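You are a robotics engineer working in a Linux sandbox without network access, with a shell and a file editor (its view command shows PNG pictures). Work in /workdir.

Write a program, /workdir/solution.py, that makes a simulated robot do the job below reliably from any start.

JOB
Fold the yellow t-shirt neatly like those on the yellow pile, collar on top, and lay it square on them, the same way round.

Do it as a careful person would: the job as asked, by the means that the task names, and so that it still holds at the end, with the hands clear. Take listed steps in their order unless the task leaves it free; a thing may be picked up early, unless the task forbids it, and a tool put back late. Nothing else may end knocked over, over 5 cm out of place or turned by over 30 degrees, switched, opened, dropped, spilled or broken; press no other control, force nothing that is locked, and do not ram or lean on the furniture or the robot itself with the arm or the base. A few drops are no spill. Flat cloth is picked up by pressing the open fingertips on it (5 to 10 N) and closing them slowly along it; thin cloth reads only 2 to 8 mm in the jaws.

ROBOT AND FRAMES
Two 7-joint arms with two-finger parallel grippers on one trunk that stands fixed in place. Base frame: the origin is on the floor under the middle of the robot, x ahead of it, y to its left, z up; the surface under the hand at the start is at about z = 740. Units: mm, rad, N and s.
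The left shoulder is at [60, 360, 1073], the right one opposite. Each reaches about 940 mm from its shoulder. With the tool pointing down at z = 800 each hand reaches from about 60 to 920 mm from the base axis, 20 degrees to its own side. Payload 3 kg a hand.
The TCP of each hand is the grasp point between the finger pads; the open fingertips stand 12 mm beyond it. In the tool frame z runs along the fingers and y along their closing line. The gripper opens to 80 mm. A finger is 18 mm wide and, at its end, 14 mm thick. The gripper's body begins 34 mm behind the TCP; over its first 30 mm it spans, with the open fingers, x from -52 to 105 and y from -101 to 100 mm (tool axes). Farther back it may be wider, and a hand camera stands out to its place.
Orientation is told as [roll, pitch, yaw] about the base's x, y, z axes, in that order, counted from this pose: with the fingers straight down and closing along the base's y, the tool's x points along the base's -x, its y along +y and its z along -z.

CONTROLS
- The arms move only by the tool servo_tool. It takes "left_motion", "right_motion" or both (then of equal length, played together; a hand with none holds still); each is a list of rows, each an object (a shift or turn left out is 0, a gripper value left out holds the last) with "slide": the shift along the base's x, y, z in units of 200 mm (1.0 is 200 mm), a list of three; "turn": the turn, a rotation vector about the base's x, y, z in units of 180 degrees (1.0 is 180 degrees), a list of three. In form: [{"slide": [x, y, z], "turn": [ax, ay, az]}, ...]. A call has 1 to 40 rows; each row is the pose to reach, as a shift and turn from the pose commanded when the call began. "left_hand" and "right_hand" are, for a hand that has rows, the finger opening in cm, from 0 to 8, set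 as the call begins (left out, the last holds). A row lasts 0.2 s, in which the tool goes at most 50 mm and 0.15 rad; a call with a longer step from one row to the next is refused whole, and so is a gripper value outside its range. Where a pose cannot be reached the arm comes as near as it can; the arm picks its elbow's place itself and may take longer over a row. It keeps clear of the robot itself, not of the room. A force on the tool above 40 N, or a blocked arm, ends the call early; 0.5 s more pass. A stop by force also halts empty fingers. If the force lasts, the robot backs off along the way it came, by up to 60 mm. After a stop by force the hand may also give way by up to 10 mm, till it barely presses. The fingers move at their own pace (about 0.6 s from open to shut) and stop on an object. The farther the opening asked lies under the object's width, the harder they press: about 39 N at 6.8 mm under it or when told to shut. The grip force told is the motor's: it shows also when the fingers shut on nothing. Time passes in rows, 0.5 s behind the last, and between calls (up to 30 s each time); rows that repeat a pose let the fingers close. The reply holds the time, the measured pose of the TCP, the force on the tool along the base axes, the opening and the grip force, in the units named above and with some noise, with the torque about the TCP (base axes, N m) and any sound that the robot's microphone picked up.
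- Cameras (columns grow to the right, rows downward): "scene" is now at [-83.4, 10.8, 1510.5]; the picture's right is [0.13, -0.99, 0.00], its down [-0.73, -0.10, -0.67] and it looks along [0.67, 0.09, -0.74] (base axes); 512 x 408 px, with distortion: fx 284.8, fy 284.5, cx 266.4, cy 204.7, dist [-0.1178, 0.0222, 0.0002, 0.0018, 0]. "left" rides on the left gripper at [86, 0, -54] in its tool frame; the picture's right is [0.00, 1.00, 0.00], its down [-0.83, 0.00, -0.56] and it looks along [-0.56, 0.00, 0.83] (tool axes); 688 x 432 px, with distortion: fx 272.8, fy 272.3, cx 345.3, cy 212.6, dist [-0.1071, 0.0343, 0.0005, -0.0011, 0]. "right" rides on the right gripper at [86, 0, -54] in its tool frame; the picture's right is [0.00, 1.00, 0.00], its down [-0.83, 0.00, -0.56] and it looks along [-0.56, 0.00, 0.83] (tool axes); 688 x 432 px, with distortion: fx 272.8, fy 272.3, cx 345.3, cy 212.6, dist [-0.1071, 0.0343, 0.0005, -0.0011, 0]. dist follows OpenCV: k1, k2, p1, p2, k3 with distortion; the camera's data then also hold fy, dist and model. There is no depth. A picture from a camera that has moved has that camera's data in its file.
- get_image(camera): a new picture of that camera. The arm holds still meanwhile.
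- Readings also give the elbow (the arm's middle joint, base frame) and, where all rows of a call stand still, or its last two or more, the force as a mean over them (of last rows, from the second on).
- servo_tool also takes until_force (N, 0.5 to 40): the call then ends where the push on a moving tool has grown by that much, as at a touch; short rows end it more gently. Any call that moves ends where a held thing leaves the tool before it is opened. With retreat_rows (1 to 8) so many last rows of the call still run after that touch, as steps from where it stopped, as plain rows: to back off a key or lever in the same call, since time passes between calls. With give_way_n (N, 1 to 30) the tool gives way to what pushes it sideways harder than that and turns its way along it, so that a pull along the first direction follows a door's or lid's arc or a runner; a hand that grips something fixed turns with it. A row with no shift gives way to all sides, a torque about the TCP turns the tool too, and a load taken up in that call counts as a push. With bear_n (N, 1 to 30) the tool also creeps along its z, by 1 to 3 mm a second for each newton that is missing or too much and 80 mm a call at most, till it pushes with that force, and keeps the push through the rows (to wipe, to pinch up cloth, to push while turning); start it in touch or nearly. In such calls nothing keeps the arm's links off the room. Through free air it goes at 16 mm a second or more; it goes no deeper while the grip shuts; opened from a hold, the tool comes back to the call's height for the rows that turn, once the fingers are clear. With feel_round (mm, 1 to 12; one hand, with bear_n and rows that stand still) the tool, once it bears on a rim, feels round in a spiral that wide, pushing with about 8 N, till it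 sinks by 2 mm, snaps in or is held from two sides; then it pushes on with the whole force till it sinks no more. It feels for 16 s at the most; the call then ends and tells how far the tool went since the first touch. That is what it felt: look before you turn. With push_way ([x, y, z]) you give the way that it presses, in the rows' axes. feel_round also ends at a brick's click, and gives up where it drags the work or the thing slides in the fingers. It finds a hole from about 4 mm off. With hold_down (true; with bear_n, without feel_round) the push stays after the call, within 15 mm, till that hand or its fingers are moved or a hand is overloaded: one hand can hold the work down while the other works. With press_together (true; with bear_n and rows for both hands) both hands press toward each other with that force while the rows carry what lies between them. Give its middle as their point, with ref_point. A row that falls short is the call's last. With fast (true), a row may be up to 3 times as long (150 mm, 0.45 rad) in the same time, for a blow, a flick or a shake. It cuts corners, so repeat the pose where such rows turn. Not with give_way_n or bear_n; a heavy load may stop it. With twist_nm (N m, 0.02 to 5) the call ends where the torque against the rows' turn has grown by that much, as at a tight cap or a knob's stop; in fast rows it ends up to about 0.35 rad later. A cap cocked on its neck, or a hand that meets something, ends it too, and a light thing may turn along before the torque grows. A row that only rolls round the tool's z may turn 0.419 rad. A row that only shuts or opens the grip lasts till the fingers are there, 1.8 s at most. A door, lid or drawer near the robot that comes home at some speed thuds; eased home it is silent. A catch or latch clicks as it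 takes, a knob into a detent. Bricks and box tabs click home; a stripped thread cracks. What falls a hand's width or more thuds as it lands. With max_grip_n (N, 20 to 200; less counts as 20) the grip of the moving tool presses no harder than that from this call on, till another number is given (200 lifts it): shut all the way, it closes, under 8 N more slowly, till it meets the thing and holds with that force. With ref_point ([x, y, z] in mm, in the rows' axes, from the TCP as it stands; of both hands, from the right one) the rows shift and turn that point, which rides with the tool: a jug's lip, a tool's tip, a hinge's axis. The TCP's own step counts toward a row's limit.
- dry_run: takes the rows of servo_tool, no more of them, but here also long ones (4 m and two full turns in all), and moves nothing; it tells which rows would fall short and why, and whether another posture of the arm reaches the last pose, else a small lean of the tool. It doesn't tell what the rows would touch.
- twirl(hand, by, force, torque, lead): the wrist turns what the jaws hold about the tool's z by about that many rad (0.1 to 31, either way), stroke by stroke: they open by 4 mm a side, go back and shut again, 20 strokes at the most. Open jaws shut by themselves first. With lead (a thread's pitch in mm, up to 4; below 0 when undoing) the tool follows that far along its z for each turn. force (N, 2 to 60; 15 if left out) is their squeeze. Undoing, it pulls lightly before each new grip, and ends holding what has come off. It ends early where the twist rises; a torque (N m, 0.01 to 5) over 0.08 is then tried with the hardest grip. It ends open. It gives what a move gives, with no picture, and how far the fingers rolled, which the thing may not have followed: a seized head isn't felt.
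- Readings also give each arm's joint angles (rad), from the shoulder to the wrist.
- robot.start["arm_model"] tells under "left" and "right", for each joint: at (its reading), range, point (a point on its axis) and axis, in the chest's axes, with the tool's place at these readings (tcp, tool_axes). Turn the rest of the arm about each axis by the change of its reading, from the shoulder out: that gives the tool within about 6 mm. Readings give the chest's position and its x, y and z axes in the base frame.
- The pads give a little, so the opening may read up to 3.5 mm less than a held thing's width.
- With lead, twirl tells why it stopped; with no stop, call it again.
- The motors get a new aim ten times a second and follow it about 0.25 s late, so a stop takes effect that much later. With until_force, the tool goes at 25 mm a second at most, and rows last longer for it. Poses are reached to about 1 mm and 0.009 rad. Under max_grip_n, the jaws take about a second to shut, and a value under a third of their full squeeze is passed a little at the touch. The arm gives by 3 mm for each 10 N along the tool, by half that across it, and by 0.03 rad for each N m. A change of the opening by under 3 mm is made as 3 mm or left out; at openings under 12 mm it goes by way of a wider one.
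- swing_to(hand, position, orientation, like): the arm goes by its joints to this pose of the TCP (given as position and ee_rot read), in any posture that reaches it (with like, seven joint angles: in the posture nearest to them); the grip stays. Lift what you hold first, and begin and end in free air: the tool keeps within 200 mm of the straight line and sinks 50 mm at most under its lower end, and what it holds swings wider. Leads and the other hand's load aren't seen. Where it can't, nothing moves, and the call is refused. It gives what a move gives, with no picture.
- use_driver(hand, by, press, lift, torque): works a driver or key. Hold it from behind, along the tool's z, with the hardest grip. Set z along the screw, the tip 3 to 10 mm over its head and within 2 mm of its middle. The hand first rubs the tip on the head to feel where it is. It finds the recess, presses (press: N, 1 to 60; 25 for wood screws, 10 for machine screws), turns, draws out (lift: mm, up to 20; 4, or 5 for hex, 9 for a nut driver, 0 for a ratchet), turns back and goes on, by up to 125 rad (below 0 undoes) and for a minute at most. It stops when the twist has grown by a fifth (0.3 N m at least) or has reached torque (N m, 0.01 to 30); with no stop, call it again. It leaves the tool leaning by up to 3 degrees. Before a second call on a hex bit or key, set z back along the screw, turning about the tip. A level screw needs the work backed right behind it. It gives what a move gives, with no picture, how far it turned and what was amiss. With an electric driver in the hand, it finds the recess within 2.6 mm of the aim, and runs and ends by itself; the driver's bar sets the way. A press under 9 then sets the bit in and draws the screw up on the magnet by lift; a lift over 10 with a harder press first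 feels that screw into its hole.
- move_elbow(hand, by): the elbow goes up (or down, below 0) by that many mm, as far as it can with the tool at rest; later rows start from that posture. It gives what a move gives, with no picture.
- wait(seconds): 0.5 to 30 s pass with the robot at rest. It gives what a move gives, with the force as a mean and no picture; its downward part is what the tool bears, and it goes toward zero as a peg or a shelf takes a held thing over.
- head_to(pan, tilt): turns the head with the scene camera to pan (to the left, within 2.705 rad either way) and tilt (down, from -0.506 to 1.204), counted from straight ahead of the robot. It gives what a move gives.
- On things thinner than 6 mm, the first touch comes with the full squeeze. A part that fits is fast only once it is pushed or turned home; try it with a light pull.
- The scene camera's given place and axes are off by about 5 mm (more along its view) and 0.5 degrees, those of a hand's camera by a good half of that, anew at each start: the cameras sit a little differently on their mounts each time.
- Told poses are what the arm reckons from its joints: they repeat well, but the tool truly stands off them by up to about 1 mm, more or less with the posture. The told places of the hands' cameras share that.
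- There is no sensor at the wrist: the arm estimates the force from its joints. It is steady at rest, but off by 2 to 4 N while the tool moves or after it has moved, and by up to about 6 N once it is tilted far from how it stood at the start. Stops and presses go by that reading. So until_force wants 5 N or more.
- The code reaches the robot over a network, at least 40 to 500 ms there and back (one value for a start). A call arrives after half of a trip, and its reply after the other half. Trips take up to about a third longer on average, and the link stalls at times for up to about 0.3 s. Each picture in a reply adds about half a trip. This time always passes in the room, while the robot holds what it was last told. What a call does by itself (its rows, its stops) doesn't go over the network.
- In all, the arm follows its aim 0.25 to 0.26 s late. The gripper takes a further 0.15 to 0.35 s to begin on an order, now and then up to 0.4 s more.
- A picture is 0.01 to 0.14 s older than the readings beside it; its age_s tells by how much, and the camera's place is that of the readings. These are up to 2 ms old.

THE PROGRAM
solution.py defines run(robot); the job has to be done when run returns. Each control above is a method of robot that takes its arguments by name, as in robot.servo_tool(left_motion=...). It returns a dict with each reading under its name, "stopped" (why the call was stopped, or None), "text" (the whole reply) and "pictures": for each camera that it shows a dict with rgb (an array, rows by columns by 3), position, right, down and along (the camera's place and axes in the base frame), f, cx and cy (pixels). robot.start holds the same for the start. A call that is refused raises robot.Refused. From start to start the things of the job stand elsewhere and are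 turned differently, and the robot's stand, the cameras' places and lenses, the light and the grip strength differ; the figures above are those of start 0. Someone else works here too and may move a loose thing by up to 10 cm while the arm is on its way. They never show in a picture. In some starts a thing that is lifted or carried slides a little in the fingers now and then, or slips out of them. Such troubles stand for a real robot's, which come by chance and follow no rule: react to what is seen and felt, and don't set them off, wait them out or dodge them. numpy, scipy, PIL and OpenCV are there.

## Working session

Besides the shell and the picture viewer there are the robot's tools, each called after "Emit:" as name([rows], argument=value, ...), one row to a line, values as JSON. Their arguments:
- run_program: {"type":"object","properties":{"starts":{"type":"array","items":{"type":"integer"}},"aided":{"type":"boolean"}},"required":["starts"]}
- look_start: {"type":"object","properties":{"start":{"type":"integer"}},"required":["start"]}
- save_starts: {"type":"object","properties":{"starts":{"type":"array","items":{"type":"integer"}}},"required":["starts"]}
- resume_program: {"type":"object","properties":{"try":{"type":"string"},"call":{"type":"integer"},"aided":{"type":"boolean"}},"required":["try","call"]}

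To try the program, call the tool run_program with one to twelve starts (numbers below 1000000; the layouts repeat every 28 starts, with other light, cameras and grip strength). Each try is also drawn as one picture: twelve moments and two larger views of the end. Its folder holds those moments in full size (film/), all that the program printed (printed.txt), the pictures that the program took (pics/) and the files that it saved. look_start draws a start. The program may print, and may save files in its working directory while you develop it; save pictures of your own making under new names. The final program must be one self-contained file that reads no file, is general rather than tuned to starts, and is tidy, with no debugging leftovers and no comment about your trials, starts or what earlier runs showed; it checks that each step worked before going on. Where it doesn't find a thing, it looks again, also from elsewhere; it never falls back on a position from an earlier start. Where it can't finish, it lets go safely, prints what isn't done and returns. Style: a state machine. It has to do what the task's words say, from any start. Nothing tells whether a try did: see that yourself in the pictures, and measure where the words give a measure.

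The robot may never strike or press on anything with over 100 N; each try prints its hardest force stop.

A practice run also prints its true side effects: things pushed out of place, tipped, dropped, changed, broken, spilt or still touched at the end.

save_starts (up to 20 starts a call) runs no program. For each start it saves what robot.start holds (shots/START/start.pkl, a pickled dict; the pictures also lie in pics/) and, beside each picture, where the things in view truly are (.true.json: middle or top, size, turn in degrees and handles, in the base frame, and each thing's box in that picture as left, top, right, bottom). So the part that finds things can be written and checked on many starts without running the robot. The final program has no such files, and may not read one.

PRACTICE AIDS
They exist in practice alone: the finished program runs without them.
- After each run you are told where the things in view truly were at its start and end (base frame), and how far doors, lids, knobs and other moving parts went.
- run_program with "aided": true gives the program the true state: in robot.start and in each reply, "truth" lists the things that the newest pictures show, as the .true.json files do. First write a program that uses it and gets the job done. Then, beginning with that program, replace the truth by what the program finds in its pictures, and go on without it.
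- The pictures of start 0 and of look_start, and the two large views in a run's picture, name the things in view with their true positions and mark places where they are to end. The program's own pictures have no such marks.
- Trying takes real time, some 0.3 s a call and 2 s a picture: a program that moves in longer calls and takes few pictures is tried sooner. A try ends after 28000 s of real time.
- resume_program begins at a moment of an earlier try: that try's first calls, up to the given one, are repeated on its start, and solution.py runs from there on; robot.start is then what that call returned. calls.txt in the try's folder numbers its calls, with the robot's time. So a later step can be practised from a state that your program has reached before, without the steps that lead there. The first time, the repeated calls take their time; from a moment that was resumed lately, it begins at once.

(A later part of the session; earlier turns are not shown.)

```bash
cd /workdir; sed -n 1,520p shirt.py
```

```text
"""Fold the yellow t-shirt from the basket and lay it on the yellow pile.

A state machine: each state of Job does one step, or checks one, and returns the next state.

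    survey > pick_up > shake_out (make_room) > find_corner > inspect
    inspect > take_shoulders | take_hem | pick_corner, till the shirt lies flat on its face
    fold_side > check_side (twice) > fold_in_half > check_packet > stack > check_pile > return_basket

A failed check leads to start_over or take_off, any other setback to recover and search.
Lengths are in mm and angles in degrees, in the base frame.
"""
from collections import namedtuple

import cv2
import numpy as np
from scipy import ndimage
from scipy.optimize import least_squares
from scipy.spatial.transform import Rotation

HANDS = ("left", "right")
OTHER = {"left": "right", "right": "left"}
SIDE = {"left": 1, "right": -1}
DOWN = np.diag([-1.0, 1.0, -1.0])
WRIST = 154
BODY = np.array([[x, y, -34] for x in (-45, 35) for y in (-100, -50, 0, 50, 100)]
                + [[105, y, -34] for y in (-25, 25)]) @ DOWN
PAD = np.array([[9, y, z] for y in (41, 43, 45) for z in (-4, 0, 4, 8)]) @ DOWN

TABLE = 740.0
RIM = TABLE + 60
PILE_TOP = TABLE + 41

# Half of the flat shirt: u across it, v from the hem to the collar.
HALF = np.array([[0, 0], [155, 0], [152, 245], [192, 228], [240, 318], [138, 378], [52, 410], [0, 400]], float)
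OUTLINE = np.vstack([HALF, HALF[::-1] * [-1, 1]])
HEM, CUFF, PRINT = HALF[1], HALF[4], np.array([0.0, 245.0])
LENGTH = HALF[:, 1].max()
SHOULDER = 150

# The side folds taper, so that the flaps overlap and the hem's end hides under the collar's end.
FOLD_LEVELS = np.array([10.0, 335.0])
FOLD_EDGES = np.array([65.0, 91.0])

TIME_LIMIT = 1500
TIME_TO_REDO = 450
MOST_SETBACKS = 12

CELL = 2.0
ORIGIN = np.array([100.0, -1000.0])
GRID = ORIGIN + CELL * np.stack(np.meshgrid(np.arange(520), np.arange(800), indexing="ij"), -1)

def note(*words): pass  # dev
def forced(name): return False  # dev
STOP = None  # dev

class Setback(Exception):
    """A step did not work."""


# ---------------------------------------------------------------- geometry

def unit(v):
    v = np.asarray(v, float)
    return v / np.linalg.norm(v)


def perp(v):
    return np.array([-v[1], v[0]])


def heading(v):
    return np.degrees(np.arctan2(v[1], v[0]))


def toward(degrees):
    return np.array([np.cos(np.radians(degrees)), np.sin(np.radians(degrees))])


def wrap(degrees, period=360):
    return (degrees + period / 2) % period - period / 2


def at(xy, z):
    return np.array([xy[0], xy[1], z], float)


def attitude(yaw, pitch=0.0):
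    return Rotation.from_euler("xyz", [0, pitch, yaw], degrees=True)


def tilt(way, degrees):
    """The turn that makes the fingers point toward this heading by so many degrees."""
    return Rotation.from_rotvec(np.multiply.outer(np.radians(degrees), at(-perp(toward(way)), 0)))


def shoulder(hand):
    return np.array([60.0, 360.0 * SIDE[hand], 1073.0])


def azimuth(hand, point):
    return heading(np.asarray(point[:2]) - shoulder(hand)[:2])


def wrist(hand, point, turn):
    """Where the wrist stands for this pose of the tool, seen from the shoulder."""
    along = turn.apply(DOWN[:, 2])
    arm = np.asarray(point) - 207 * along - shoulder(hand)
    return arm - 88 * unit(arm - along * (arm @ along))


def extension(hand, point, turn):
    return np.linalg.norm(wrist(hand, point, turn))


def easy_yaw(hand, point):
    """The yaw in the middle of the wrist's range."""
    return azimuth(hand, point) - 45 * SIDE[hand]


def usable(hand, point, yaw):
    """The same direction, counted from the middle of the wrist's range."""
    return easy_yaw(hand, point) + wrap(yaw - easy_yaw(hand, point))


def reaching(hand, point, yaw, least=0):
    """Pose with about this yaw, leaning away from the shoulder as far as the reach asks for."""
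    yaw = easy_yaw(hand, point) + np.clip(yaw - easy_yaw(hand, point), -WRIST, WRIST)
    turns = tilt(azimuth(hand, point), np.arange(0, 72, 2)) * attitude(yaw)
    clear = point[2] + (turns.as_matrix()[:, 2] @ BODY.T).min(1) > TABLE + 9
    clear[0] = True
    costs = [10 * max(extension(hand, point, turns[i]) - 695, 0) + abs(2 * i - least) for i in np.flatnonzero(clear)]
    return np.asarray(point, float), turns[np.flatnonzero(clear)[np.argmin(costs)]]


def leaning(hand, point, yaw, way, most):
    """Pose with the fingers pointing toward `way` by up to `most` degrees, as far as reach and table allow."""
    point, upright = reaching(hand, point, yaw)
    for degrees in np.arange(most, 0, -3):
        turn = tilt(way, degrees) * upright
        if 360 < extension(hand, point, turn) < 700 and point[2] + turn.apply(BODY)[:, 2].min() > TABLE + 14:
            return point, turn
    return point, upright


# ---------------------------------------------------------------- pictures

def project(picture, points):
    rel = np.asarray(points, float) - picture["position"]
    depth = rel @ np.asarray(picture["along"])
    x = rel @ np.asarray(picture["right"]) / np.maximum(depth, 1e-3)
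    y = rel @ np.asarray(picture["down"]) / np.maximum(depth, 1e-3)
    k1, k2, p1, p2, k3 = picture["dist"]
    r2 = x * x + y * y
    gain = 1 + r2 * (k1 + r2 * (k2 + r2 * k3))
    u = picture["f"] * (x * gain + 2 * p1 * x * y + p2 * (r2 + 2 * x * x)) + picture["cx"]
    v = picture["fy"] * (y * gain + p1 * (r2 + 2 * y * y) + 2 * p2 * x * y) + picture["cy"]
    hidden = (depth < 1) | (r2 > 4)
    return np.where(hidden, -1e3, u).astype(np.float32), np.where(hidden, -1e3, v).astype(np.float32)


def white_balance(rgb):
    image = cv2.GaussianBlur(rgb, (0, 0), 1).astype(np.float32)
    light = image.max(2)
    grey = (image.min(2) > 0.8 * light) & (light > np.percentile(light, 60)) & (light < 245)
    if grey.sum() < 200:
        return np.ones(3, np.float32)
    return 1 / np.median(image[grey] / image[grey][:, 1:2], 0)


def colours(image):
    """Masks of the shirts' yellow, the red and green of their print, and the table's blue."""
    hue, sat, light = cv2.split(cv2.cvtColor(image, cv2.COLOR_RGB2HSV))
    lit = light > 0.05
    yellow = (hue > 35) & (hue < 64) & (sat > 0.45) & lit
    red = (np.abs(wrap(hue)) < 12) & (sat > 0.5) & lit
    green = (hue >= 64) & (hue < 160) & (sat > 0.35) & lit
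    blue = (hue > 185) & (hue < 255) & (sat > 0.12)
    return yellow, red, green, blue


def disc(radius):
    size = 2 * int(round(radius / CELL)) + 1
    return cv2.getStructuringElement(cv2.MORPH_ELLIPSE, (size, size))


def morph(mask, operation, radius):
    return cv2.morphologyEx(mask.astype(np.uint8), operation, disc(radius)) > 0


def area(mask):
    return mask.sum() * CELL ** 2


def blobs(mask, least):
    labels, count = ndimage.label(mask)
    sizes = np.bincount(labels.ravel())[1:] * CELL ** 2
    return [labels == i + 1 for i in np.argsort(-sizes) if sizes[i] >= least]


def nearest(masks, point, name):
    if not masks:
        raise Setback("the %s was not found" % name)
    return min(masks, key=lambda mask: np.linalg.norm(GRID[mask].mean(0) - point))


def filled(polygon):
    cells = np.round((np.asarray(polygon) - ORIGIN) / CELL * 8).astype(np.int32)[:, ::-1]
    return cv2.fillPoly(np.zeros(GRID.shape[:2], np.uint8), [cells], 1, shift=3) > 0


def convex(mask):
    return filled(cv2.convexHull(GRID[mask].astype(np.float32))[:, 0])


def distance_map(mask):
    """Signed distance to the mask's border, below zero inside."""
    def depth(m):
        return cv2.distanceTransform(m.astype(np.uint8), cv2.DIST_L2, 5)
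    return CELL * np.where(mask, 0.5 - depth(mask), depth(~mask) - 0.5)


def value_at(field, points):
    cells = (np.asarray(points)[..., :2] - ORIGIN) / CELL
    return ndimage.map_coordinates(field, np.moveaxis(cells, -1, 0), order=1, mode="nearest")


class Shot:
    """One picture with its colours set right."""

    def __init__(self, picture, gain, on_hand):
        self.picture = picture
        self.image = cv2.GaussianBlur(picture["rgb"].astype(np.float32), (0, 0), 0.8) * gain / 255
        self.clear_rows = picture["cy"] + 0.36 * picture["fy"] if on_hand else self.image.shape[0]

    def shows_cloth(self, points, except_for=None):
        """Which of these points lie on cloth in the picture; the hull of `except_for` does not count."""
        yellow, red, green, _ = colours(self.image)
        cloth = (yellow | red | green).astype(np.uint8)
        if except_for is not None:
            pixels = np.column_stack(project(self.picture, except_for)).astype(np.int32)
            cv2.fillConvexPoly(cloth, cv2.convexHull(pixels), 0)
        return ndimage.map_coordinates(cloth, project(self.picture, points)[::-1], order=0) > 0

    def plan(self, z):
        return Plan(self, z)


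class Plan:
    """A picture redrawn from above, for things at one height."""

    def __init__(self, shot, z):
        u, v = project(shot.picture, np.dstack([GRID, np.full(GRID.shape[:2], z)]))
        self.seen = (u > 1) & (v > 1) & (u < shot.image.shape[1] - 2) & (v < shot.clear_rows - 2)
        self.image = cv2.remap(shot.image, u, v, cv2.INTER_LINEAR)
        yellow, red, green, blue = (m & self.seen for m in colours(self.image))
        near_yellow = morph(morph(yellow, cv2.MORPH_OPEN, 3), cv2.MORPH_DILATE, 30)
        self.red = morph(red & near_yellow, cv2.MORPH_OPEN, 4)
        cloth = morph(yellow | self.red | (green & near_yellow), cv2.MORPH_CLOSE, 2)
        self.cloth = morph(ndimage.binary_fill_holes(cloth), cv2.MORPH_OPEN, 3)
        self.print = morph(morph(self.cloth & ~yellow, cv2.MORPH_OPEN, 4), cv2.MORPH_CLOSE, 6)
        self.table = morph(blue & ~self.cloth, cv2.MORPH_OPEN, 4)

    def creases(self):
        """Mask of the narrow dark lines."""
        light = cv2.GaussianBlur(np.log(self.image[..., 0] + 1e-3), (0, 0), 1.2)
        return cv2.morphologyEx(light, cv2.MORPH_BLACKHAT, disc(12)) > 0.16


class Print:
    """The print on a folded shirt's chest: its middle, its two spreads and the direction of its red parts."""

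    def __init__(self, plan, within):
        found = [mask for mask in blobs(plan.print & within, 300) if area(mask & plan.red) > 100]
        if not found:
            raise Setback("no print shows on the pile")
        self.mask = found[0]
        self.middle = GRID[self.mask].mean(0)
        self.spreads = np.sqrt(np.linalg.eigvalsh(np.cov(GRID[self.mask].T)))
        self.angle = heading(np.linalg.eigh(np.cov(GRID[self.mask & plan.red].T))[1][:, 1])


class Frame:
    """Axes on the table: u across a garment, v from its hem or fold toward its collar."""

    def __init__(self, origin, angle):
        self.origin, self.angle = np.asarray(origin, float), angle
        self.v = toward(angle)
        self.u = -perp(self.v)

    def world(self, local):
        return self.origin + np.asarray(local, float) @ np.array([self.u, self.v])

    def local(self, world):
        return (np.asarray(world)[..., :2] - self.origin) @ np.array([self.u, self.v]).T


class Block(Frame):
    """The rectangle of a folded garment; its origin is the middle of the end away from the collar."""

    def __init__(self, mask, angle):
        points = GRID[mask]
        super().__init__(points.mean(0), angle)
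        for _ in range(4):
            u, v = self.local(points).T
            levels = np.linspace(*np.percentile(v, [15, 85]), 15)
            sides = np.array([[u[row].min(), u[row].max()] for row in np.abs(v - levels[:, None]) < 3])
            slope, middle = np.polyfit(levels, sides.mean(1), 1)
            super().__init__(self.world([middle, 0]), self.angle - np.degrees(np.arctan(slope)))
        u, v = self.local(points).T
        self.width = np.median(sides[:, 1] - sides[:, 0]) + CELL
        levels = np.linspace(-0.42, 0.42, 15) * self.width
        ends = np.array([[v[row].min(), v[row].max()] for row in np.abs(u - levels[:, None]) < 3 if row.any()])
        first, last = np.median(ends[:, 0]), np.percentile(ends[:, 1], 80)
        self.length = last - first + CELL
        self.origin = self.world([0, first - CELL / 2])
        self.middle = self.world([0, self.length / 2])
        self.sticks_out = self.overhang(mask)
        self.fill = area(mask) / (self.width * self.length)
        self.mask = mask

    def overhang(self, mask):
        """How far a mask reaches beyond this rectangle."""
        u, v = self.local(GRID[mask]).T
        return np.sort(np.maximum(np.abs(u) - self.width / 2, np.abs(v - self.length / 2) - self.length / 2))[-10]

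    def box(self, margin):
        """Corners of the pile that stands on this rectangle."""
        return np.array([at(self.world([side * (self.width / 2 + margin), v]), z)
                         for side in (-1, 1) for v in (-margin, self.length + margin) for z in (TABLE, PILE_TOP)])
    def __repr__(self): return "Block(%.0f,%.0f a%.1f %.0fx%.0f out%.0f fill%.2f)" % (*self.middle, self.angle, self.width, self.length, self.sticks_out, self.fill)  # dev


def border(polygon, spacing=10):
    parts = [np.linspace(a, b, int(np.linalg.norm(b - a) / spacing) + 1, endpoint=False)
             for a, b in zip(polygon[:-1], polygon[1:])]
    return np.vstack(parts)


def search_outline(mask, red, expected, unknown):
    """Score and frame of the shirt's outline where it suits the mask best; the shoulder line counts most."""
    cell, size, middle = 4 * CELL, 44, 220
    steps = cell * np.arange(-size, size + 1)
    u, v = np.meshgrid(steps, steps + middle, indexing="ij")
    outline = OUTLINE.astype(np.float32)
    depth = np.reshape([cv2.pointPolygonTest(outline, p, True) for p in zip(u.ravel(), v.ravel())], u.shape)
    top, sleeve = v > CUFF[1], (depth > 0) & (np.abs(u) > HEM[0])
    edge = depth / 18 * np.exp(-0.5 * (depth / 18) ** 2) * np.where(top, 3, 1)
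    face = np.clip(depth / 20, -1, 1) * np.where(top, 1, 0.4) * np.where(sleeve, 0.5, 1)
    pattern = (edge + face).astype(np.float32)
    cover = np.maximum(mask, 0.5 * (unknown & morph(mask, cv2.MORPH_DILATE, 30)))
    coarse = np.pad(cv2.resize(cover.astype(np.float32), None, fx=0.25, fy=0.25, interpolation=cv2.INTER_AREA), size)
    centres = GRID[::4, ::4] + 1.5 * CELL
    found = []
    for angle in range(-180, 180, 5):
        turned = cv2.warpAffine(pattern, cv2.getRotationMatrix2D((size, size), angle - 90, 1), pattern.shape)
        score = cv2.matchTemplate(coarse, turned, cv2.TM_CCORR)
        if area(red) > 300:
            off = centres + (PRINT[1] - middle) * toward(angle) - GRID[red].mean(0)
            score += 200 * (np.exp(-(off ** 2).sum(-1) / 2500) - 1)
        score += 120 * any(abs(wrap(angle - likely)) < 35 for likely in expected)
        best = np.unravel_index(score.argmax(), score.shape)
        found.append((score[best], Frame(centres[best] - middle * toward(angle), angle)))
    return max(found, key=lambda fit: fit[0])


class Spread(Frame):
    """The shirt's outline fitted closely to a mask."""

    def __init__(self, mask, guess):
        field = distance_map(mask)
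        rim = border(OUTLINE)
        weight = np.where(np.abs(rim[:, 0]) > HEM[0] + 2, 0.3, 1.0)

        def misfit(shift):
            return weight * value_at(field, Frame(guess.origin + shift[:2], guess.angle + shift[2]).world(rim))

        shift = least_squares(lambda s: misfit(s - 100), [100, 100, 100], loss="cauchy", f_scale=6,
                              diff_step=5e-3, max_nfev=30).x - 100
        super().__init__(guess.origin + shift[:2], guess.angle + shift[2])
        model = filled(self.world(OUTLINE))
        counts = (np.abs(self.local(GRID)[..., 0]) < HEM[0]) | mask
        self.overlap = (model & mask & counts).sum() / ((model | mask) & counts).sum()
        self.top_gap = value_at(field, self.world(rim[rim[:, 1] > 370])).max()
        self.see(mask)

    def see(self, mask):
        self.mask = mask
        self.points = self.local(GRID[mask])
        self.inner = self.local(GRID[distance_map(mask) < -11])

    def centre_on_collar(self):
        """Lay the v axis from the middle of the hem through the middle of the collar."""
        u, v = self.points.T
        tips = [self.corner([0.35 * side, 1], self.points[(side * u > 15) & (side * u < 85)]) for side in (-1, 1)]
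        collar = self.world(np.mean(tips, 0))
        hem = self.world([(self.edge(1, 70) - self.edge(-1, 70)) / 2, 0])
        super().__init__(hem, heading(collar - hem))
        self.see(self.mask)

    def edge(self, side, level):
        """How far the cloth reaches to one side at this level."""
        u, v = self.points.T
        return np.max(side * u[np.abs(v - level) < 4], initial=0)

    def width(self, level):
        return self.edge(-1, level) + self.edge(1, level)

    def corner(self, direction, points=None):
        points = self.inner if points is None else points
        reach = points @ unit(direction)
        return points[reach > reach.max() - 2].mean(0)

    def hem(self, side):
        return self.corner([side, -1])

    def shoulder(self, side):
        return self.corner([0.6 * side, 0.8], self.inner[np.abs(self.inner[:, 0]) < SHOULDER])
    def __repr__(self): return "Spread(%.0f,%.0f a%.1f ov%.2f top%.0f hem %s %s cuff %s %s area %.0f)" % (*self.origin, self.angle, self.overlap, self.top_gap, self.hem(-1).round(), self.hem(1).round(), self.corner([-.85, .5]).round(), self.corner([.85, .5]).round(), area(self.mask) / 1000)  # dev


def squareness(mask):
    """For each cell, how unlike a long-sided square corner the mask is around it."""
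    shares = [cv2.filter2D(mask.astype(np.float32), -1, disc(r) / disc(r).sum(), borderType=cv2.BORDER_CONSTANT)
              for r in (45, 130)]
    return np.abs(shares[0] - 0.45) + 2 * np.abs(shares[1] - 0.31)


# ---------------------------------------------------------------- the arms

def split_yaw(hand, point, turn):
    """The turn about the vertical in degrees, and the lean that remains."""
    z, w = turn.as_quat()[2:]
    yaw = usable(hand, point, np.degrees(2 * np.arctan2(z, w)))
    return yaw, (turn * attitude(yaw).inv()).as_rotvec()


def sideways(hand, pitch=-75):
    return attitude(-75 * SIDE[hand], pitch)


def parked(hand):
    return ((470, 345, 1200) if hand == "left" else (580, -450, 1130)), attitude(-20 * SIDE[hand])


def palm(point, turn):
    return point - 80 * turn.apply(DOWN[:, 2])


def crowding(points):
    """The hand nearer to the robot, and how far it lies on its own side of the other arm."""
    near = min(HANDS, key=lambda h: points[h][0])
    far = OTHER[near]
    base = shoulder(far)[:2]
    return near, SIDE[near] * (points[near] - base) @ perp(unit(points[far] - base))


class Arms:
    """Moves in the base frame, and what the hands hold."""

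    def __init__(self, robot):
        self.robot, self.now = robot, robot.start
        self.holding = set()
        self.grips = 0
        self.play = {"left": 0.45, "right": 1.2}

    def position(self, hand):
        return np.array(self.now[hand + "_position"], float)

    def turn(self, hand):
        return Rotation.from_euler("xyz", self.now[hand + "_ee_rot"])

    def yaw(self, hand):
        return split_yaw(hand, self.position(hand), self.turn(hand))[0]

    def has_cloth(self, hand):
        return 0.8 < self.now[hand + "_finger_gap"] < 30

    def call(self, tool, **arguments):
        reply = getattr(self.robot, tool)(**arguments)
        if "left_position" in reply:
            self.now = reply
        return reply

    def swing(self, hand, point, turn, like):
        """Go to a pose by the joints, in the posture nearest to `like`; tell whether that was possible."""
        try:
            self.call("swing_to", hand=hand, position=[float(x) for x in point],
                      orientation=turn.as_euler("xyz").tolist(), like=[float(angle) for angle in like])
        except self.robot.Refused:
            note("swing refused")  # dev
            return False
        return True

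    def mind_elbow(self, hand):
        """Keep the elbow high and in line with its shoulder, away from the trunk and the wall."""
        joints = np.array(self.now[hand + "_joint angles"])
        free = self.position(hand)[2] > TABLE + 115 and len(self.holding) < 2
        if free and joints[1] < 0.7 and abs(joints[0] - joints[2]) > self.play[hand]:
            joints[[0, 2]] = joints[[0, 2]].mean()
            if self.swing(hand, self.position(hand), self.turn(hand), joints):
                return
        arm = unit(wrist(hand, self.position(hand), self.turn(hand)))
        elbow = np.array(self.now[hand + "_elbow"]) - shoulder(hand)
        elbow -= arm * (elbow @ arm)
        up = unit([0, 0, 1] - arm * arm[2])
        if unit(elbow) @ up < np.cos(np.radians(30)):
            self.call("move_elbow", hand=hand, by=float(0.8 * (np.linalg.norm(elbow) * up[2] - elbow[2])))

    def rows_along(self, ways, step):
        """For each hand its poses row by row, from where it stands through the poses of its way."""
        def numbers(hand, point, turn):
            yaw, lean = split_yaw(hand, point, turn)
            return np.r_[point, lean, np.radians(yaw)]

        def pose(state):
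            return state[:3], Rotation.from_rotvec(state[3:6]) * attitude(np.degrees(state[6]))

        states = {h: [numbers(h, self.position(h), self.turn(h))] for h in ways}
        for poses in zip(*ways.values()):
            goals = {h: numbers(h, point, pose(states[h][-1])[1] if turn is None else turn)
```

```bash
cd /workdir; sed -n 520,960p shirt.py
```

```text
            goals = {h: numbers(h, point, pose(states[h][-1])[1] if turn is None else turn)
                     for h, (point, turn) in zip(ways, poses)}
            changes = np.array([goals[h] - states[h][-1] for h in ways])
            count = max(np.linalg.norm(changes[:, :3], axis=1).max() / step,
                        np.linalg.norm(changes[:, 3:], axis=1).max() / 0.135)
            for h in ways:
                states[h] += list(np.linspace(states[h][-1], goals[h], int(count) + 2)[1:])
        return {h: [pose(state) for state in states[h]] for h in ways}

    def check_room(self, rows):
        left, right = (np.array([palm(*pose) for pose in rows.get(h, [(self.position(h), self.turn(h))])])
                       for h in HANDS)
        gaps = np.linalg.norm(left - right, axis=1)
        note("close hands %.0f" % gaps.min()) if gaps.min() < 200 else None  # dev
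        if gaps.min() < min(165, gaps[0] - 10):
            raise Setback("the hands would come too near each other")

    def move(self, ways, step=48.0, grip=None, pause=0, rest=0, **options):
        """Take each hand along its list of poses; `pause` and `rest` are still rows before and after.

        Tells whether a touch that was asked for ended the move.
        """
        for hand in ways:
            if ways[hand]:
                self.mind_elbow(hand)
        rows = self.rows_along(ways, step)
        self.check_room(rows)
        rows = {h: poses[:1] * pause + poses[1:] + poses[-1:] * rest for h, poses in rows.items()}
        for h, opening in (grip or {}).items():
            options[h + "_hand"] = opening / 10
            if opening > 0:
                self.holding.discard(h)
        for first in range(0, max(map(len, rows.values())), 40):
            part = {h: rows[h][first:first + 40] for h in ways}
            for h in ways:
                point, back = self.position(h), self.turn(h).inv()
                options[h + "_motion"] = [
                    {"slide": ((p - point) / 200).tolist(), "turn": ((q * back).as_rotvec() / np.pi).tolist()}
                    for p, q in part[h]]
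            stopped = self.call("servo_tool", **options)["stopped"]
            lost = {h for h in self.holding if not self.has_cloth(h)}
            if lost:
                self.holding -= lost
                raise Setback("the cloth slipped out of the %s hand" % " and ".join(sorted(lost)))
            if stopped and "until_force" in options:
                return True
            if stopped:
                raise Setback("a move was stopped: %s" % stopped)
            if "bear_n" not in options and any(np.linalg.norm(self.position(h) - part[h][-1][0]) > 40 for h in ways):
                raise Setback("a hand fell short of its goal")
        return False

    def stay(self, hands, rows=1, **options):
        self.move({h: [] for h in hands}, rest=rows, **options)

    def park(self, hand):
        """Swing an empty hand to its resting pose, in the posture that the arm had at the start."""
        if not self.swing(hand, *parked(hand), self.robot.start[hand + "_joint angles"]):
            self.move({hand: [parked(hand)]})

    def close(self, hands, **options):
        """Shut these hands; tell whether each has cloth."""
        self.stay(hands, grip={h: 0 for h in hands}, **options)
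        self.holding |= {h for h in hands if self.has_cloth(h)}
        self.grips += 1
        return self.holding >= set(hands)


# ---------------------------------------------------------------- the job

Pinch = namedtuple("Pinch", "cost point yaw pitch end_yaw")
Hold = namedtuple("Hold", "cost ends_face_up pinches end line")
CRUMPLED = "it is crumpled"


class Job:
    def __init__(self, robot):
        self.arms = Arms(robot)
        self.gain = {name: white_balance(picture["rgb"]) for name, picture in robot.start["pictures"].items()}
        self.basket_home = self.again = None
        self.lifted = self.room_made = self.stacked = self.basket_away = False
        self.hem_hands, self.regrasps, self.holds, self.expected, self.flaws = set(), [], [], [], []
        self.misses = self.setbacks = 0

    def out_of_time(self, needed=0):
        return self.arms.now["time"] + needed > TIME_LIMIT or self.setbacks >= MOST_SETBACKS

    def must_redo(self, flaws):
        """Whether a step with these flaws is to be done anew; that takes time."""
        if flaws:
            print("Not neat: %s." % ", ".join(flaws))
        note("FLAWS", flaws)  # dev
        return bool(flaws) and not self.out_of_time(TIME_TO_REDO)

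    # ---- seeing

    def shot(self, camera):
        """Take a picture; a hand's own also shows whether cloth has caught on one of its open fingers."""
        arms = self.arms
        shot = Shot(arms.call("get_image", camera=camera)["pictures"][camera], self.gain[camera], camera in HANDS)
        if camera in HANDS and arms.now[camera + "_finger_gap"] > 77:
            for side in (-1, 1):
                if shot.shows_cloth(arms.position(camera) + arms.turn(camera).apply(PAD * [1, side, 1])).mean() > 0.7:
                    raise Setback("the cloth has caught on a finger of the %s hand" % camera)
        return shot

    def viewpoint(self, hand, target, height, yaw=0):
        point = at(np.asarray(target) + toward(yaw) * (95 - 0.34 * height), TABLE + height - 68)
        turn = attitude(yaw, 10)
        while extension(hand, point, turn) > 700:
            point[:2] -= 5 * toward(azimuth(hand, point))
        return point, turn

    def look(self, hand, target, height=470, yaw=0):
        """Picture of a place on the table; an idle other hand goes out of the way."""
        ways, other = {hand: [self.viewpoint(hand, target, height, yaw)]}, OTHER[hand]
        if other not in self.arms.holding:
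            ways[other] = [parked(other)]
        self.arms.move(ways, grip={h: 80 for h in ways}, rest=1)
        return self.shot(hand)

    def shirt_in(self, plan):
        found = blobs(plan.cloth & self.top & (self.to_pile > 16), 6000)
        if not found:
            raise Setback("the shirt is not where it was put")
        return found[0]

    def measure_pile(self, shot, around):
        low, high = shot.plan(TABLE + 6), shot.plan(PILE_TOP - 2)
        mask = nearest(blobs(low.cloth & high.cloth, 20000), around, "pile")
        self.pile_print = Print(high, mask)
        self.pile = Block(mask, heading(GRID[mask].mean(0) - self.pile_print.middle))
        self.to_pile = distance_map(mask)
        note("pile", self.pile)  # dev

    def find_pile(self):
        """Measure the pile anew, from right above it."""
        for _ in range(3):
            around = self.pile.middle
            self.measure_pile(self.look("right", around, 400 + 30 * (self.setbacks % 3)), around)
            if np.linalg.norm(self.pile.middle - around) < 15:
                break

    def measure_basket(self, shot, around):
        plan = shot.plan(RIM)
        table = np.any(blobs(plan.table, 3000), 0) & self.top
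        solid = morph(convex(table) & ~table & plan.seen, cv2.MORPH_OPEN, 25)
        mask = convex(nearest(blobs(solid, 20000), around, "basket"))
        middle, sides, angle = cv2.minAreaRect(GRID[mask].astype(np.float32))
        note("basket", np.round(middle), np.round(sides), "%.1f" % angle)  # dev
        if self.basket_home is not None and abs(min(sides) - self.basket_width) > 25:
            raise Setback("the basket's rim is not clear to see")
        self.basket = Frame(middle, wrap(angle + 90 * (sides[1] > sides[0]), 180))
        self.basket_width = min(sides)
        self.to_basket = distance_map(mask)

    def find_basket(self, around):
        self.measure_basket(self.look("left", around - [0, 60], 420 + 30 * (self.setbacks % 3)), around)

    def lowest_point(self, holder):
        """Let the free hand face the hanging shirt's lower end and find it with two cameras."""
        arms, hand = self.arms, OTHER[holder]
        top = arms.position(holder)
        sheet = np.array([[top[0], top[1] + dy, z] for dy in range(-120, 121, 5) for z in range(900, int(top[2]), 5)])
        sheet = sheet[self.shot("scene").shows_cloth(sheet, self.pile.box(25))]
        if len(sheet) < 100:
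            raise Setback("nothing hangs from the hand")
        low = np.sort(sheet[:, 2])[3]
        ahead = sideways(hand).apply(DOWN[:, 2])
        arms.move({hand: [(at(top, low) - 250 * ahead, sideways(hand))]}, grip={hand: 80})
        steps = np.arange(-150, 150, 5.0)
        cloud = at(top, low) + np.stack(np.meshgrid(steps, steps, np.arange(-80, 100, 5.0)), -1).reshape(-1, 3)
        cloud = cloud[self.shot(hand).shows_cloth(cloud)]
        cloud = cloud[self.shot("scene").shows_cloth(cloud, self.pile.box(25))]
        if len(cloud) < 50:
            raise Setback("the lower end of the shirt was not found")
        low = np.sort(cloud[:, 2])[5]
        return at(np.median(cloud[cloud[:, 2] < low + 14], 0), low + 18), ahead

    def flaws_on_pile(self):
        """What keeps the shirt on the pile from being neat, judged by the outline, the print and the creases."""
        pile, before = self.pile, self.pile_print
        shot = self.look("right", pile.middle, 360)
        outline = Block(nearest(blobs(shot.plan(PILE_TOP + 12).cloth, 20000), pile.middle, "pile"), pile.angle)
        plan = shot.plan(PILE_TOP + 26)
        if area(plan.print & outline.mask) < 0.6 * area(before.mask) or area(plan.red & outline.mask) < 400:
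            return [CRUMPLED]
        now = Print(plan, outline.mask)
        u, v = np.moveaxis(Frame(now.middle, pile.angle).local(GRID), -1, 0)
        chest = (np.abs(u) < 58) & (v > -45) & (v < 85) & ~morph(now.mask, cv2.MORPH_DILATE, 14)
        across, along = pile.local(now.middle) - pile.local(before.middle)
        size = (now.spreads / before.spreads).min()
        note("result", outline, "over %.0f across %.0f along %.0f size %.2f turn %.0f crease %.0f" % (pile.overhang(outline.mask), across, along, size, wrap(now.angle - before.angle, 180), area(plan.creases() & chest)))  # dev
        tests = {"it is creased": size < 0.92 or area(plan.creases() & chest) > 150,
                 "a part sticks out": outline.sticks_out > 14,
                 "it overhangs the pile": pile.overhang(outline.mask) > 21,
                 "its collar is off the middle": abs(across) > 16,
                 "it lies too far along the pile": not -4 < along < 34,
                 "it lies askew": abs(wrap(now.angle - before.angle, 180)) > 9}
        tests["forced"] = forced("pile")  # dev
        return [flaw for flaw, found in tests.items() if found]

    # ---- planning

    def low_pose(self, hand, point, yaw):
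        """Cost and pitch of a pose with the fingertips on the table, within reach and clear of the basket."""
        if abs(yaw - easy_yaw(hand, point)) > WRIST:
            return 1e3, 0
        point = at(point, TABLE + 12)
        options = []
        for pitch in range(-18, 31, 4):
            turn = attitude(yaw, pitch)
            corners = point + turn.apply(BODY)
            overlap = np.minimum(RIM + 5 - corners[:, 2], 8 - value_at(self.to_basket, corners)).max()
            strain = extension(hand, point, turn) - 705
            options.append((0.8 * abs(pitch) + 5 * max(overlap, 0) + 8 * max(strain, 0), pitch))
        return min(options)

    def plan_pinch(self, hand, point, closing, fuss=1.0, end=None, turned=0):
        """The best pinch at a point, closing along about this heading; it is to go to `end`, turned so far."""
        options = []
        for yaw in usable(hand, point, closing - 90 + np.arange(0, 360, 15)):
            cost, pitch = self.low_pose(hand, point, yaw)
            cost += fuss * abs(wrap(yaw + 90 - closing, 180))
            twist = 0
            if end is not None and cost < 1e3:
                extra, twist = min((0.8 * abs(t) + self.low_pose(hand, end, yaw + turned + t)[0], t)
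                                   for t in (0, -15, 15, -30, 30, -60, 60))
                cost += extra
            options.append(Pinch(cost, point, yaw, pitch, yaw + turned + twist))
        return min(options, key=lambda pinch: pinch.cost)

    def cramped(self, points):
        """How much too near these points lie to the pile or the basket for a pinch."""
        return np.maximum(np.maximum(50 - value_at(self.to_pile, points), 35 - value_at(self.to_basket, points)), 0)

    def plan_hold(self, spots, end, line, fuss, face_cost):
        """The better way to share two points of the shirt between the hands, which are to lay them along `line`."""
        shirt, options = self.shirt, []
        for order in (spots, spots[::-1]):
            points = dict(zip(HANDS, shirt.world(order)))
            between = points["left"] - points["right"]
            first = 90 + wrap(heading(between) - 90)
            if abs(first - 90) > 125:
                continue
            body = shirt.world([0, LENGTH / 2]) - points["right"]
            keeps_face = (perp(between) @ body > 0) == (line > 135)
            pinches = {h: self.plan_pinch(h, points[h], shirt.angle, fuss,
                                          end + SIDE[h] * toward(line) * np.linalg.norm(between) / 2, line - first)
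                       for h in HANDS}
            cost = sum(pinch.cost for pinch in pinches.values()) + max(0, 100 - crowding(points)[1])
            cost += 20 * self.cramped(shirt.world(order)).max()
            options.append(Hold(cost, self.face_up == keeps_face, pinches, end, line))
        note("holds", [(round(hold.cost), bool(hold.ends_face_up)) for hold in options], "line", line)  # dev
        return min(options, key=lambda hold: hold.cost + face_cost * hold.ends_face_up)

    def trail_end(self, half_span, length, margin):
        """Where the hands end when they trail the shirt to the left, between the pile and the end of their reach."""
        x = self.near + margin + 336 * np.sin(np.radians(self.slant))
        x = np.clip(x, 580, max(680, x - 34))
        far = np.array([x, 0]) - half_span * toward(180 - self.slant) - shoulder("right")[:2]
        farthest = np.sqrt(max(850 ** 2 - far[0] ** 2, 0)) - far[1]
        return np.array([x, max(min(farthest, 120), GRID[self.pile.mask][:, 1].max() + length + 25)])

    # ---- handling

    def pinch(self, pinches, opening, thickness=4, scoop=None, floor=TABLE):
        """Press the open fingertips on the cloth and close them; a hand that misses tries again, wider."""
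        arms, ways = self.arms, {}
        for hand, pinch in pinches.items():
            note("pinch", hand, np.round(pinch.point), "cost %.0f yaw %.0f pitch %d end %.0f" % (pinch.cost, *pinch[2:]))  # dev
            ways[hand] = [reaching(hand, at(pinch.point, floor + 170), pinch.yaw)]
        for extra in (0, 12, 24):
            for hand in ways:
                turn = attitude(pinches[hand].yaw, pinches[hand].pitch)
                turn = turn if scoop is None else tilt(scoop, 10) * turn
                heights = (max(90, 60 + thickness), 34 + thickness, 15 + thickness)
                ways[hand] += [(at(pinches[hand].point, floor + z), turn) for z in heights]
            arms.move(ways, grip={h: min(opening + extra, 80) for h in ways})
            for _ in range(4):
                arms.stay(ways, rows=4, bear_n=8)
                if all(arms.now[h + "_wrist_force"][2] > 4 for h in ways):
                    break
            if arms.close(ways, bear_n=8):
                return
            ways = {h: [(arms.position(h) + [0, 0, 50], None)] for h in ways if h not in arms.holding}
            note("missed", list(ways))  # dev
            arms.move(ways)
            ways = {h: [] for h in ways}
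        raise Setback("a pinch caught nothing")

    def lift(self, hand, pinch, opening, thickness, floor=TABLE):
        """Pinch the shirt with one hand and raise it for shaking out."""
        self.regrasps, self.hem_hands, self.holds = [], set(), []
        self.arms.move({OTHER[hand]: [parked(OTHER[hand])]})
        self.pinch({hand: pinch}, opening, thickness, floor=floor)
        self.arms.move({hand: [reaching(hand, at(pinch.point, floor + 410), pinch.yaw, least=10)]})

    def let_go(self, hands, opening=36, away=(0, 0)):
        arms = self.arms
        ways = {h: [(arms.position(h) + at(away, up), None) for up in (35, 110)] for h in hands}
        arms.move(ways, grip={h: opening for h in hands}, pause=4)

    def across_yaw(self, frame):
        """The yaw at which the right hand's fingers open across a garment."""
        yaws = usable("right", frame.origin, frame.angle + np.array([0, 180]))
        return min(yaws, key=lambda yaw: abs(yaw - easy_yaw("right", frame.origin)))

    def pat(self, frame, spots, z):
        """Press the cloth flat at these spots with the right hand's fingertips."""
        yaw = self.across_yaw(frame)
        self.arms.move({"right": [reaching("right", at(frame.world(spots[0]), z + 100), yaw)]}, grip={"right": 24})
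        self.arms.move({"right": [reaching("right", at(frame.world(spot), z + up), yaw)
                                  for spot in spots for up in (50, 50, 0, 0, 0, 50)]}, step=30)

    def smooth(self, frame, levels, z):
        """Set the fingertips on the middle line and part them, to draw out a crease."""
        yaw = self.across_yaw(frame)
        for level in levels:
            above, on = (reaching("right", at(frame.world([0, level]), z + up), yaw) for up in (55, 0))
            self.arms.move({"right": [above, above, above, on]}, grip={"right": 30}, step=30)
            self.arms.move({"right": [above]}, grip={"right": 58}, pause=4)

    def pair(self):
        """Middle, heading and length of the line from the right hand to the left."""
        left, right = (self.arms.position(h) for h in HANDS)
        return (left + right) / 2, 90 + wrap(heading(left - right) - 90), np.linalg.norm((left - right)[:2])

    def carry(self, stages, **options):
        """Move both hands as a pair; a stage is middle, heading, length, both yaws and both least leans."""
        middle, line, span = self.pair()
        last = np.r_[middle, line, span, [self.arms.yaw(h) for h in HANDS], 0, 0]
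        ways = {h: [] for h in HANDS}
        for stage in map(np.hstack, stages):
            for state in np.linspace(last, stage, int(abs(stage[3] - last[3]) / 22) + 2)[1:]:
                for i, h in enumerate(HANDS):
                    point = state[:3] + at(SIDE[h] * state[4] / 2 * toward(state[3]), 0)
                    ways[h].append(reaching(h, point, state[5 + i], state[7 + i]))
            last = stage
        self.arms.move(ways, **options)

    def tighten(self, most):
        """Part the hands till the cloth between them is taut; gives the distance at which it hangs straight."""
        arms = self.arms
        _, line, span = self.pair()
        extra = at(toward(line), 0) * max(most - span, 10) / 2
        taut = arms.move({h: [(arms.position(h) + SIDE[h] * extra, None)] for h in HANDS}, step=5, until_force=6)
        note("span %.0f -> %.0f" % (span, self.pair()[2]))  # dev
        return self.pair()[2] - (18 if taut else 8)

    def lay_out(self, end, line, end_yaws, hang, most):
        """Lift the shirt by both hands, draw it taut and trail it onto the table till the hands are at `end`.

        It is trailed toward the robot, or to the left; then the left hand ducks under the right arm.
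        """
        middle, first, span = self.pair()
        yaws = np.array([self.arms.yaw(h) for h in HANDS])
        end_yaws = np.array([end_yaws[h] for h in HANDS])
        leftward = line > 135
        drag = toward(line - 90 if leftward else 180)
        held = min(line, 115)
        early = first + (held - first) / 4
        self.carry([(middle + [0, 0, 110], early, span - 6, yaws + early - first, (8, 8)),
                    ((610, -40, TABLE + hang + 80), held, span - 10, end_yaws + held - line, (20, 15))])
        span = self.tighten(most)
        self.shot("scene")  # dev

        def stage(before, height):
            duck = leftward * min(height / 300, 1)
            return (at(end - before * drag, TABLE + height), line, span, end_yaws - [self.duck_yaw * duck, 0],
                    (12 + (self.duck_lean - 12) * duck, 8))

        self.carry([stage(hang + 20, hang + 45)], rest=3)
        self.carry([stage(hang + 10, hang), stage(hang / 2 + 10, hang / 2), stage(45, 50), stage(0, 27)], step=35)
        self.let_go(HANDS)
        self.lies_around = end - LENGTH / 2 * drag
        return span

    def take_and_lay(self, hold, hang, most):
        """Pinch with both hands and lay the shirt out; where they crowd, the nearer one goes first and makes way."""
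        arms, pinches = self.arms, hold.pinches
        points = {h: pinches[h].point for h in HANDS}
        near, room = crowding(points)
        if room > 135:
            self.pinch(pinches, 38)
        else:
            far = OTHER[near]
            arms.move({far: [parked(far)]})
            self.pinch({near: pinches[near]}, 38)
            arm, turned = points[near] - points[far], 0
            while crowding(points)[1] < 180 and abs(turned) < 70:
                turned -= 3 * SIDE[near]
                points[near] = points[far] + 0.94 * np.linalg.norm(arm) * toward(heading(arm) + turned)
            arms.move({near: [(arms.position(near) + [0, 0, 50], None),
                              reaching(near, at(points[near], TABLE + 70), arms.yaw(near) + turned, least=15)]})
            self.pinch({far: pinches[far]}, 38)
        self.lay_out(hold.end, hold.line, {h: pinches[h].end_yaw for h in HANDS}, hang, most)

    def swing_over(self, ends, yaws, rises):
        """Carry each hand in an arc to its end point, the fingers trailing more and more."""
        arms, ways = self.arms, {}
        for hand, end in ends.items():
            start, first = arms.position(hand), arms.yaw(hand)
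            back = heading(start - end)
            lean = leaning(hand, end, yaws[hand], back, 35)[1] * reaching(hand, end, yaws[hand])[1].inv()
            ways[hand] = []
            for t in np.linspace(0, 1, 11)[1:]:
                share = (1 - np.cos(np.pi * t)) / 2
                point = start + (end - start) * share
                point[2] = max(point[2], TABLE + 15 + rises[hand] * np.sin(np.pi * t))
                yaw = first + (yaws[hand] - first) * share
                ways[hand].append(leaning(hand, point, yaw, back, np.degrees(lean.magnitude()) * share))
            note("lean", hand, "%.0f" % np.degrees(lean.magnitude()))  # dev
        arms.move(ways, step=30, rest=1)

    def slide_basket(self, goal):
        """Take the basket by its right wall and slide it to this frame."""
        arms, hand = self.arms, "left"

        def pose(frame, z):
            return at(frame.world([self.basket_width / 2 - 6, 0]), z), attitude(frame.angle)

        for _ in range(4):
            basket = self.basket
            if np.linalg.norm(basket.origin - goal.origin) < 18 and abs(wrap(basket.angle - goal.angle, 180)) < 8:
                return
            arms.move({hand: [pose(basket, z) for z in (RIM + 70, RIM + 20, RIM - 16)]}, grip={hand: 56})
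            arms.stay([hand], grip={hand: 0})
            if arms.now[hand + "_finger_gap"] > 1.5:
                self.basket_away = True
                arms.move({hand: [pose(basket, RIM - 14), pose(goal, RIM - 14), pose(goal, RIM - 16)]}, step=25)
            self.let_go([hand], 56)
            self.find_basket(goal.origin)
        raise Setback("the basket would not slide")

    # ---- states: getting the shirt flat

    def survey(self):
        """Find the table's edges, the pile, the basket and the shirt in it; after a setback, from elsewhere."""
        arms, aside = self.arms, (0, 50, -50)[self.setbacks % 3]
        arms.move({"left": [self.viewpoint("left", (540 + aside, 180), 520)],
```

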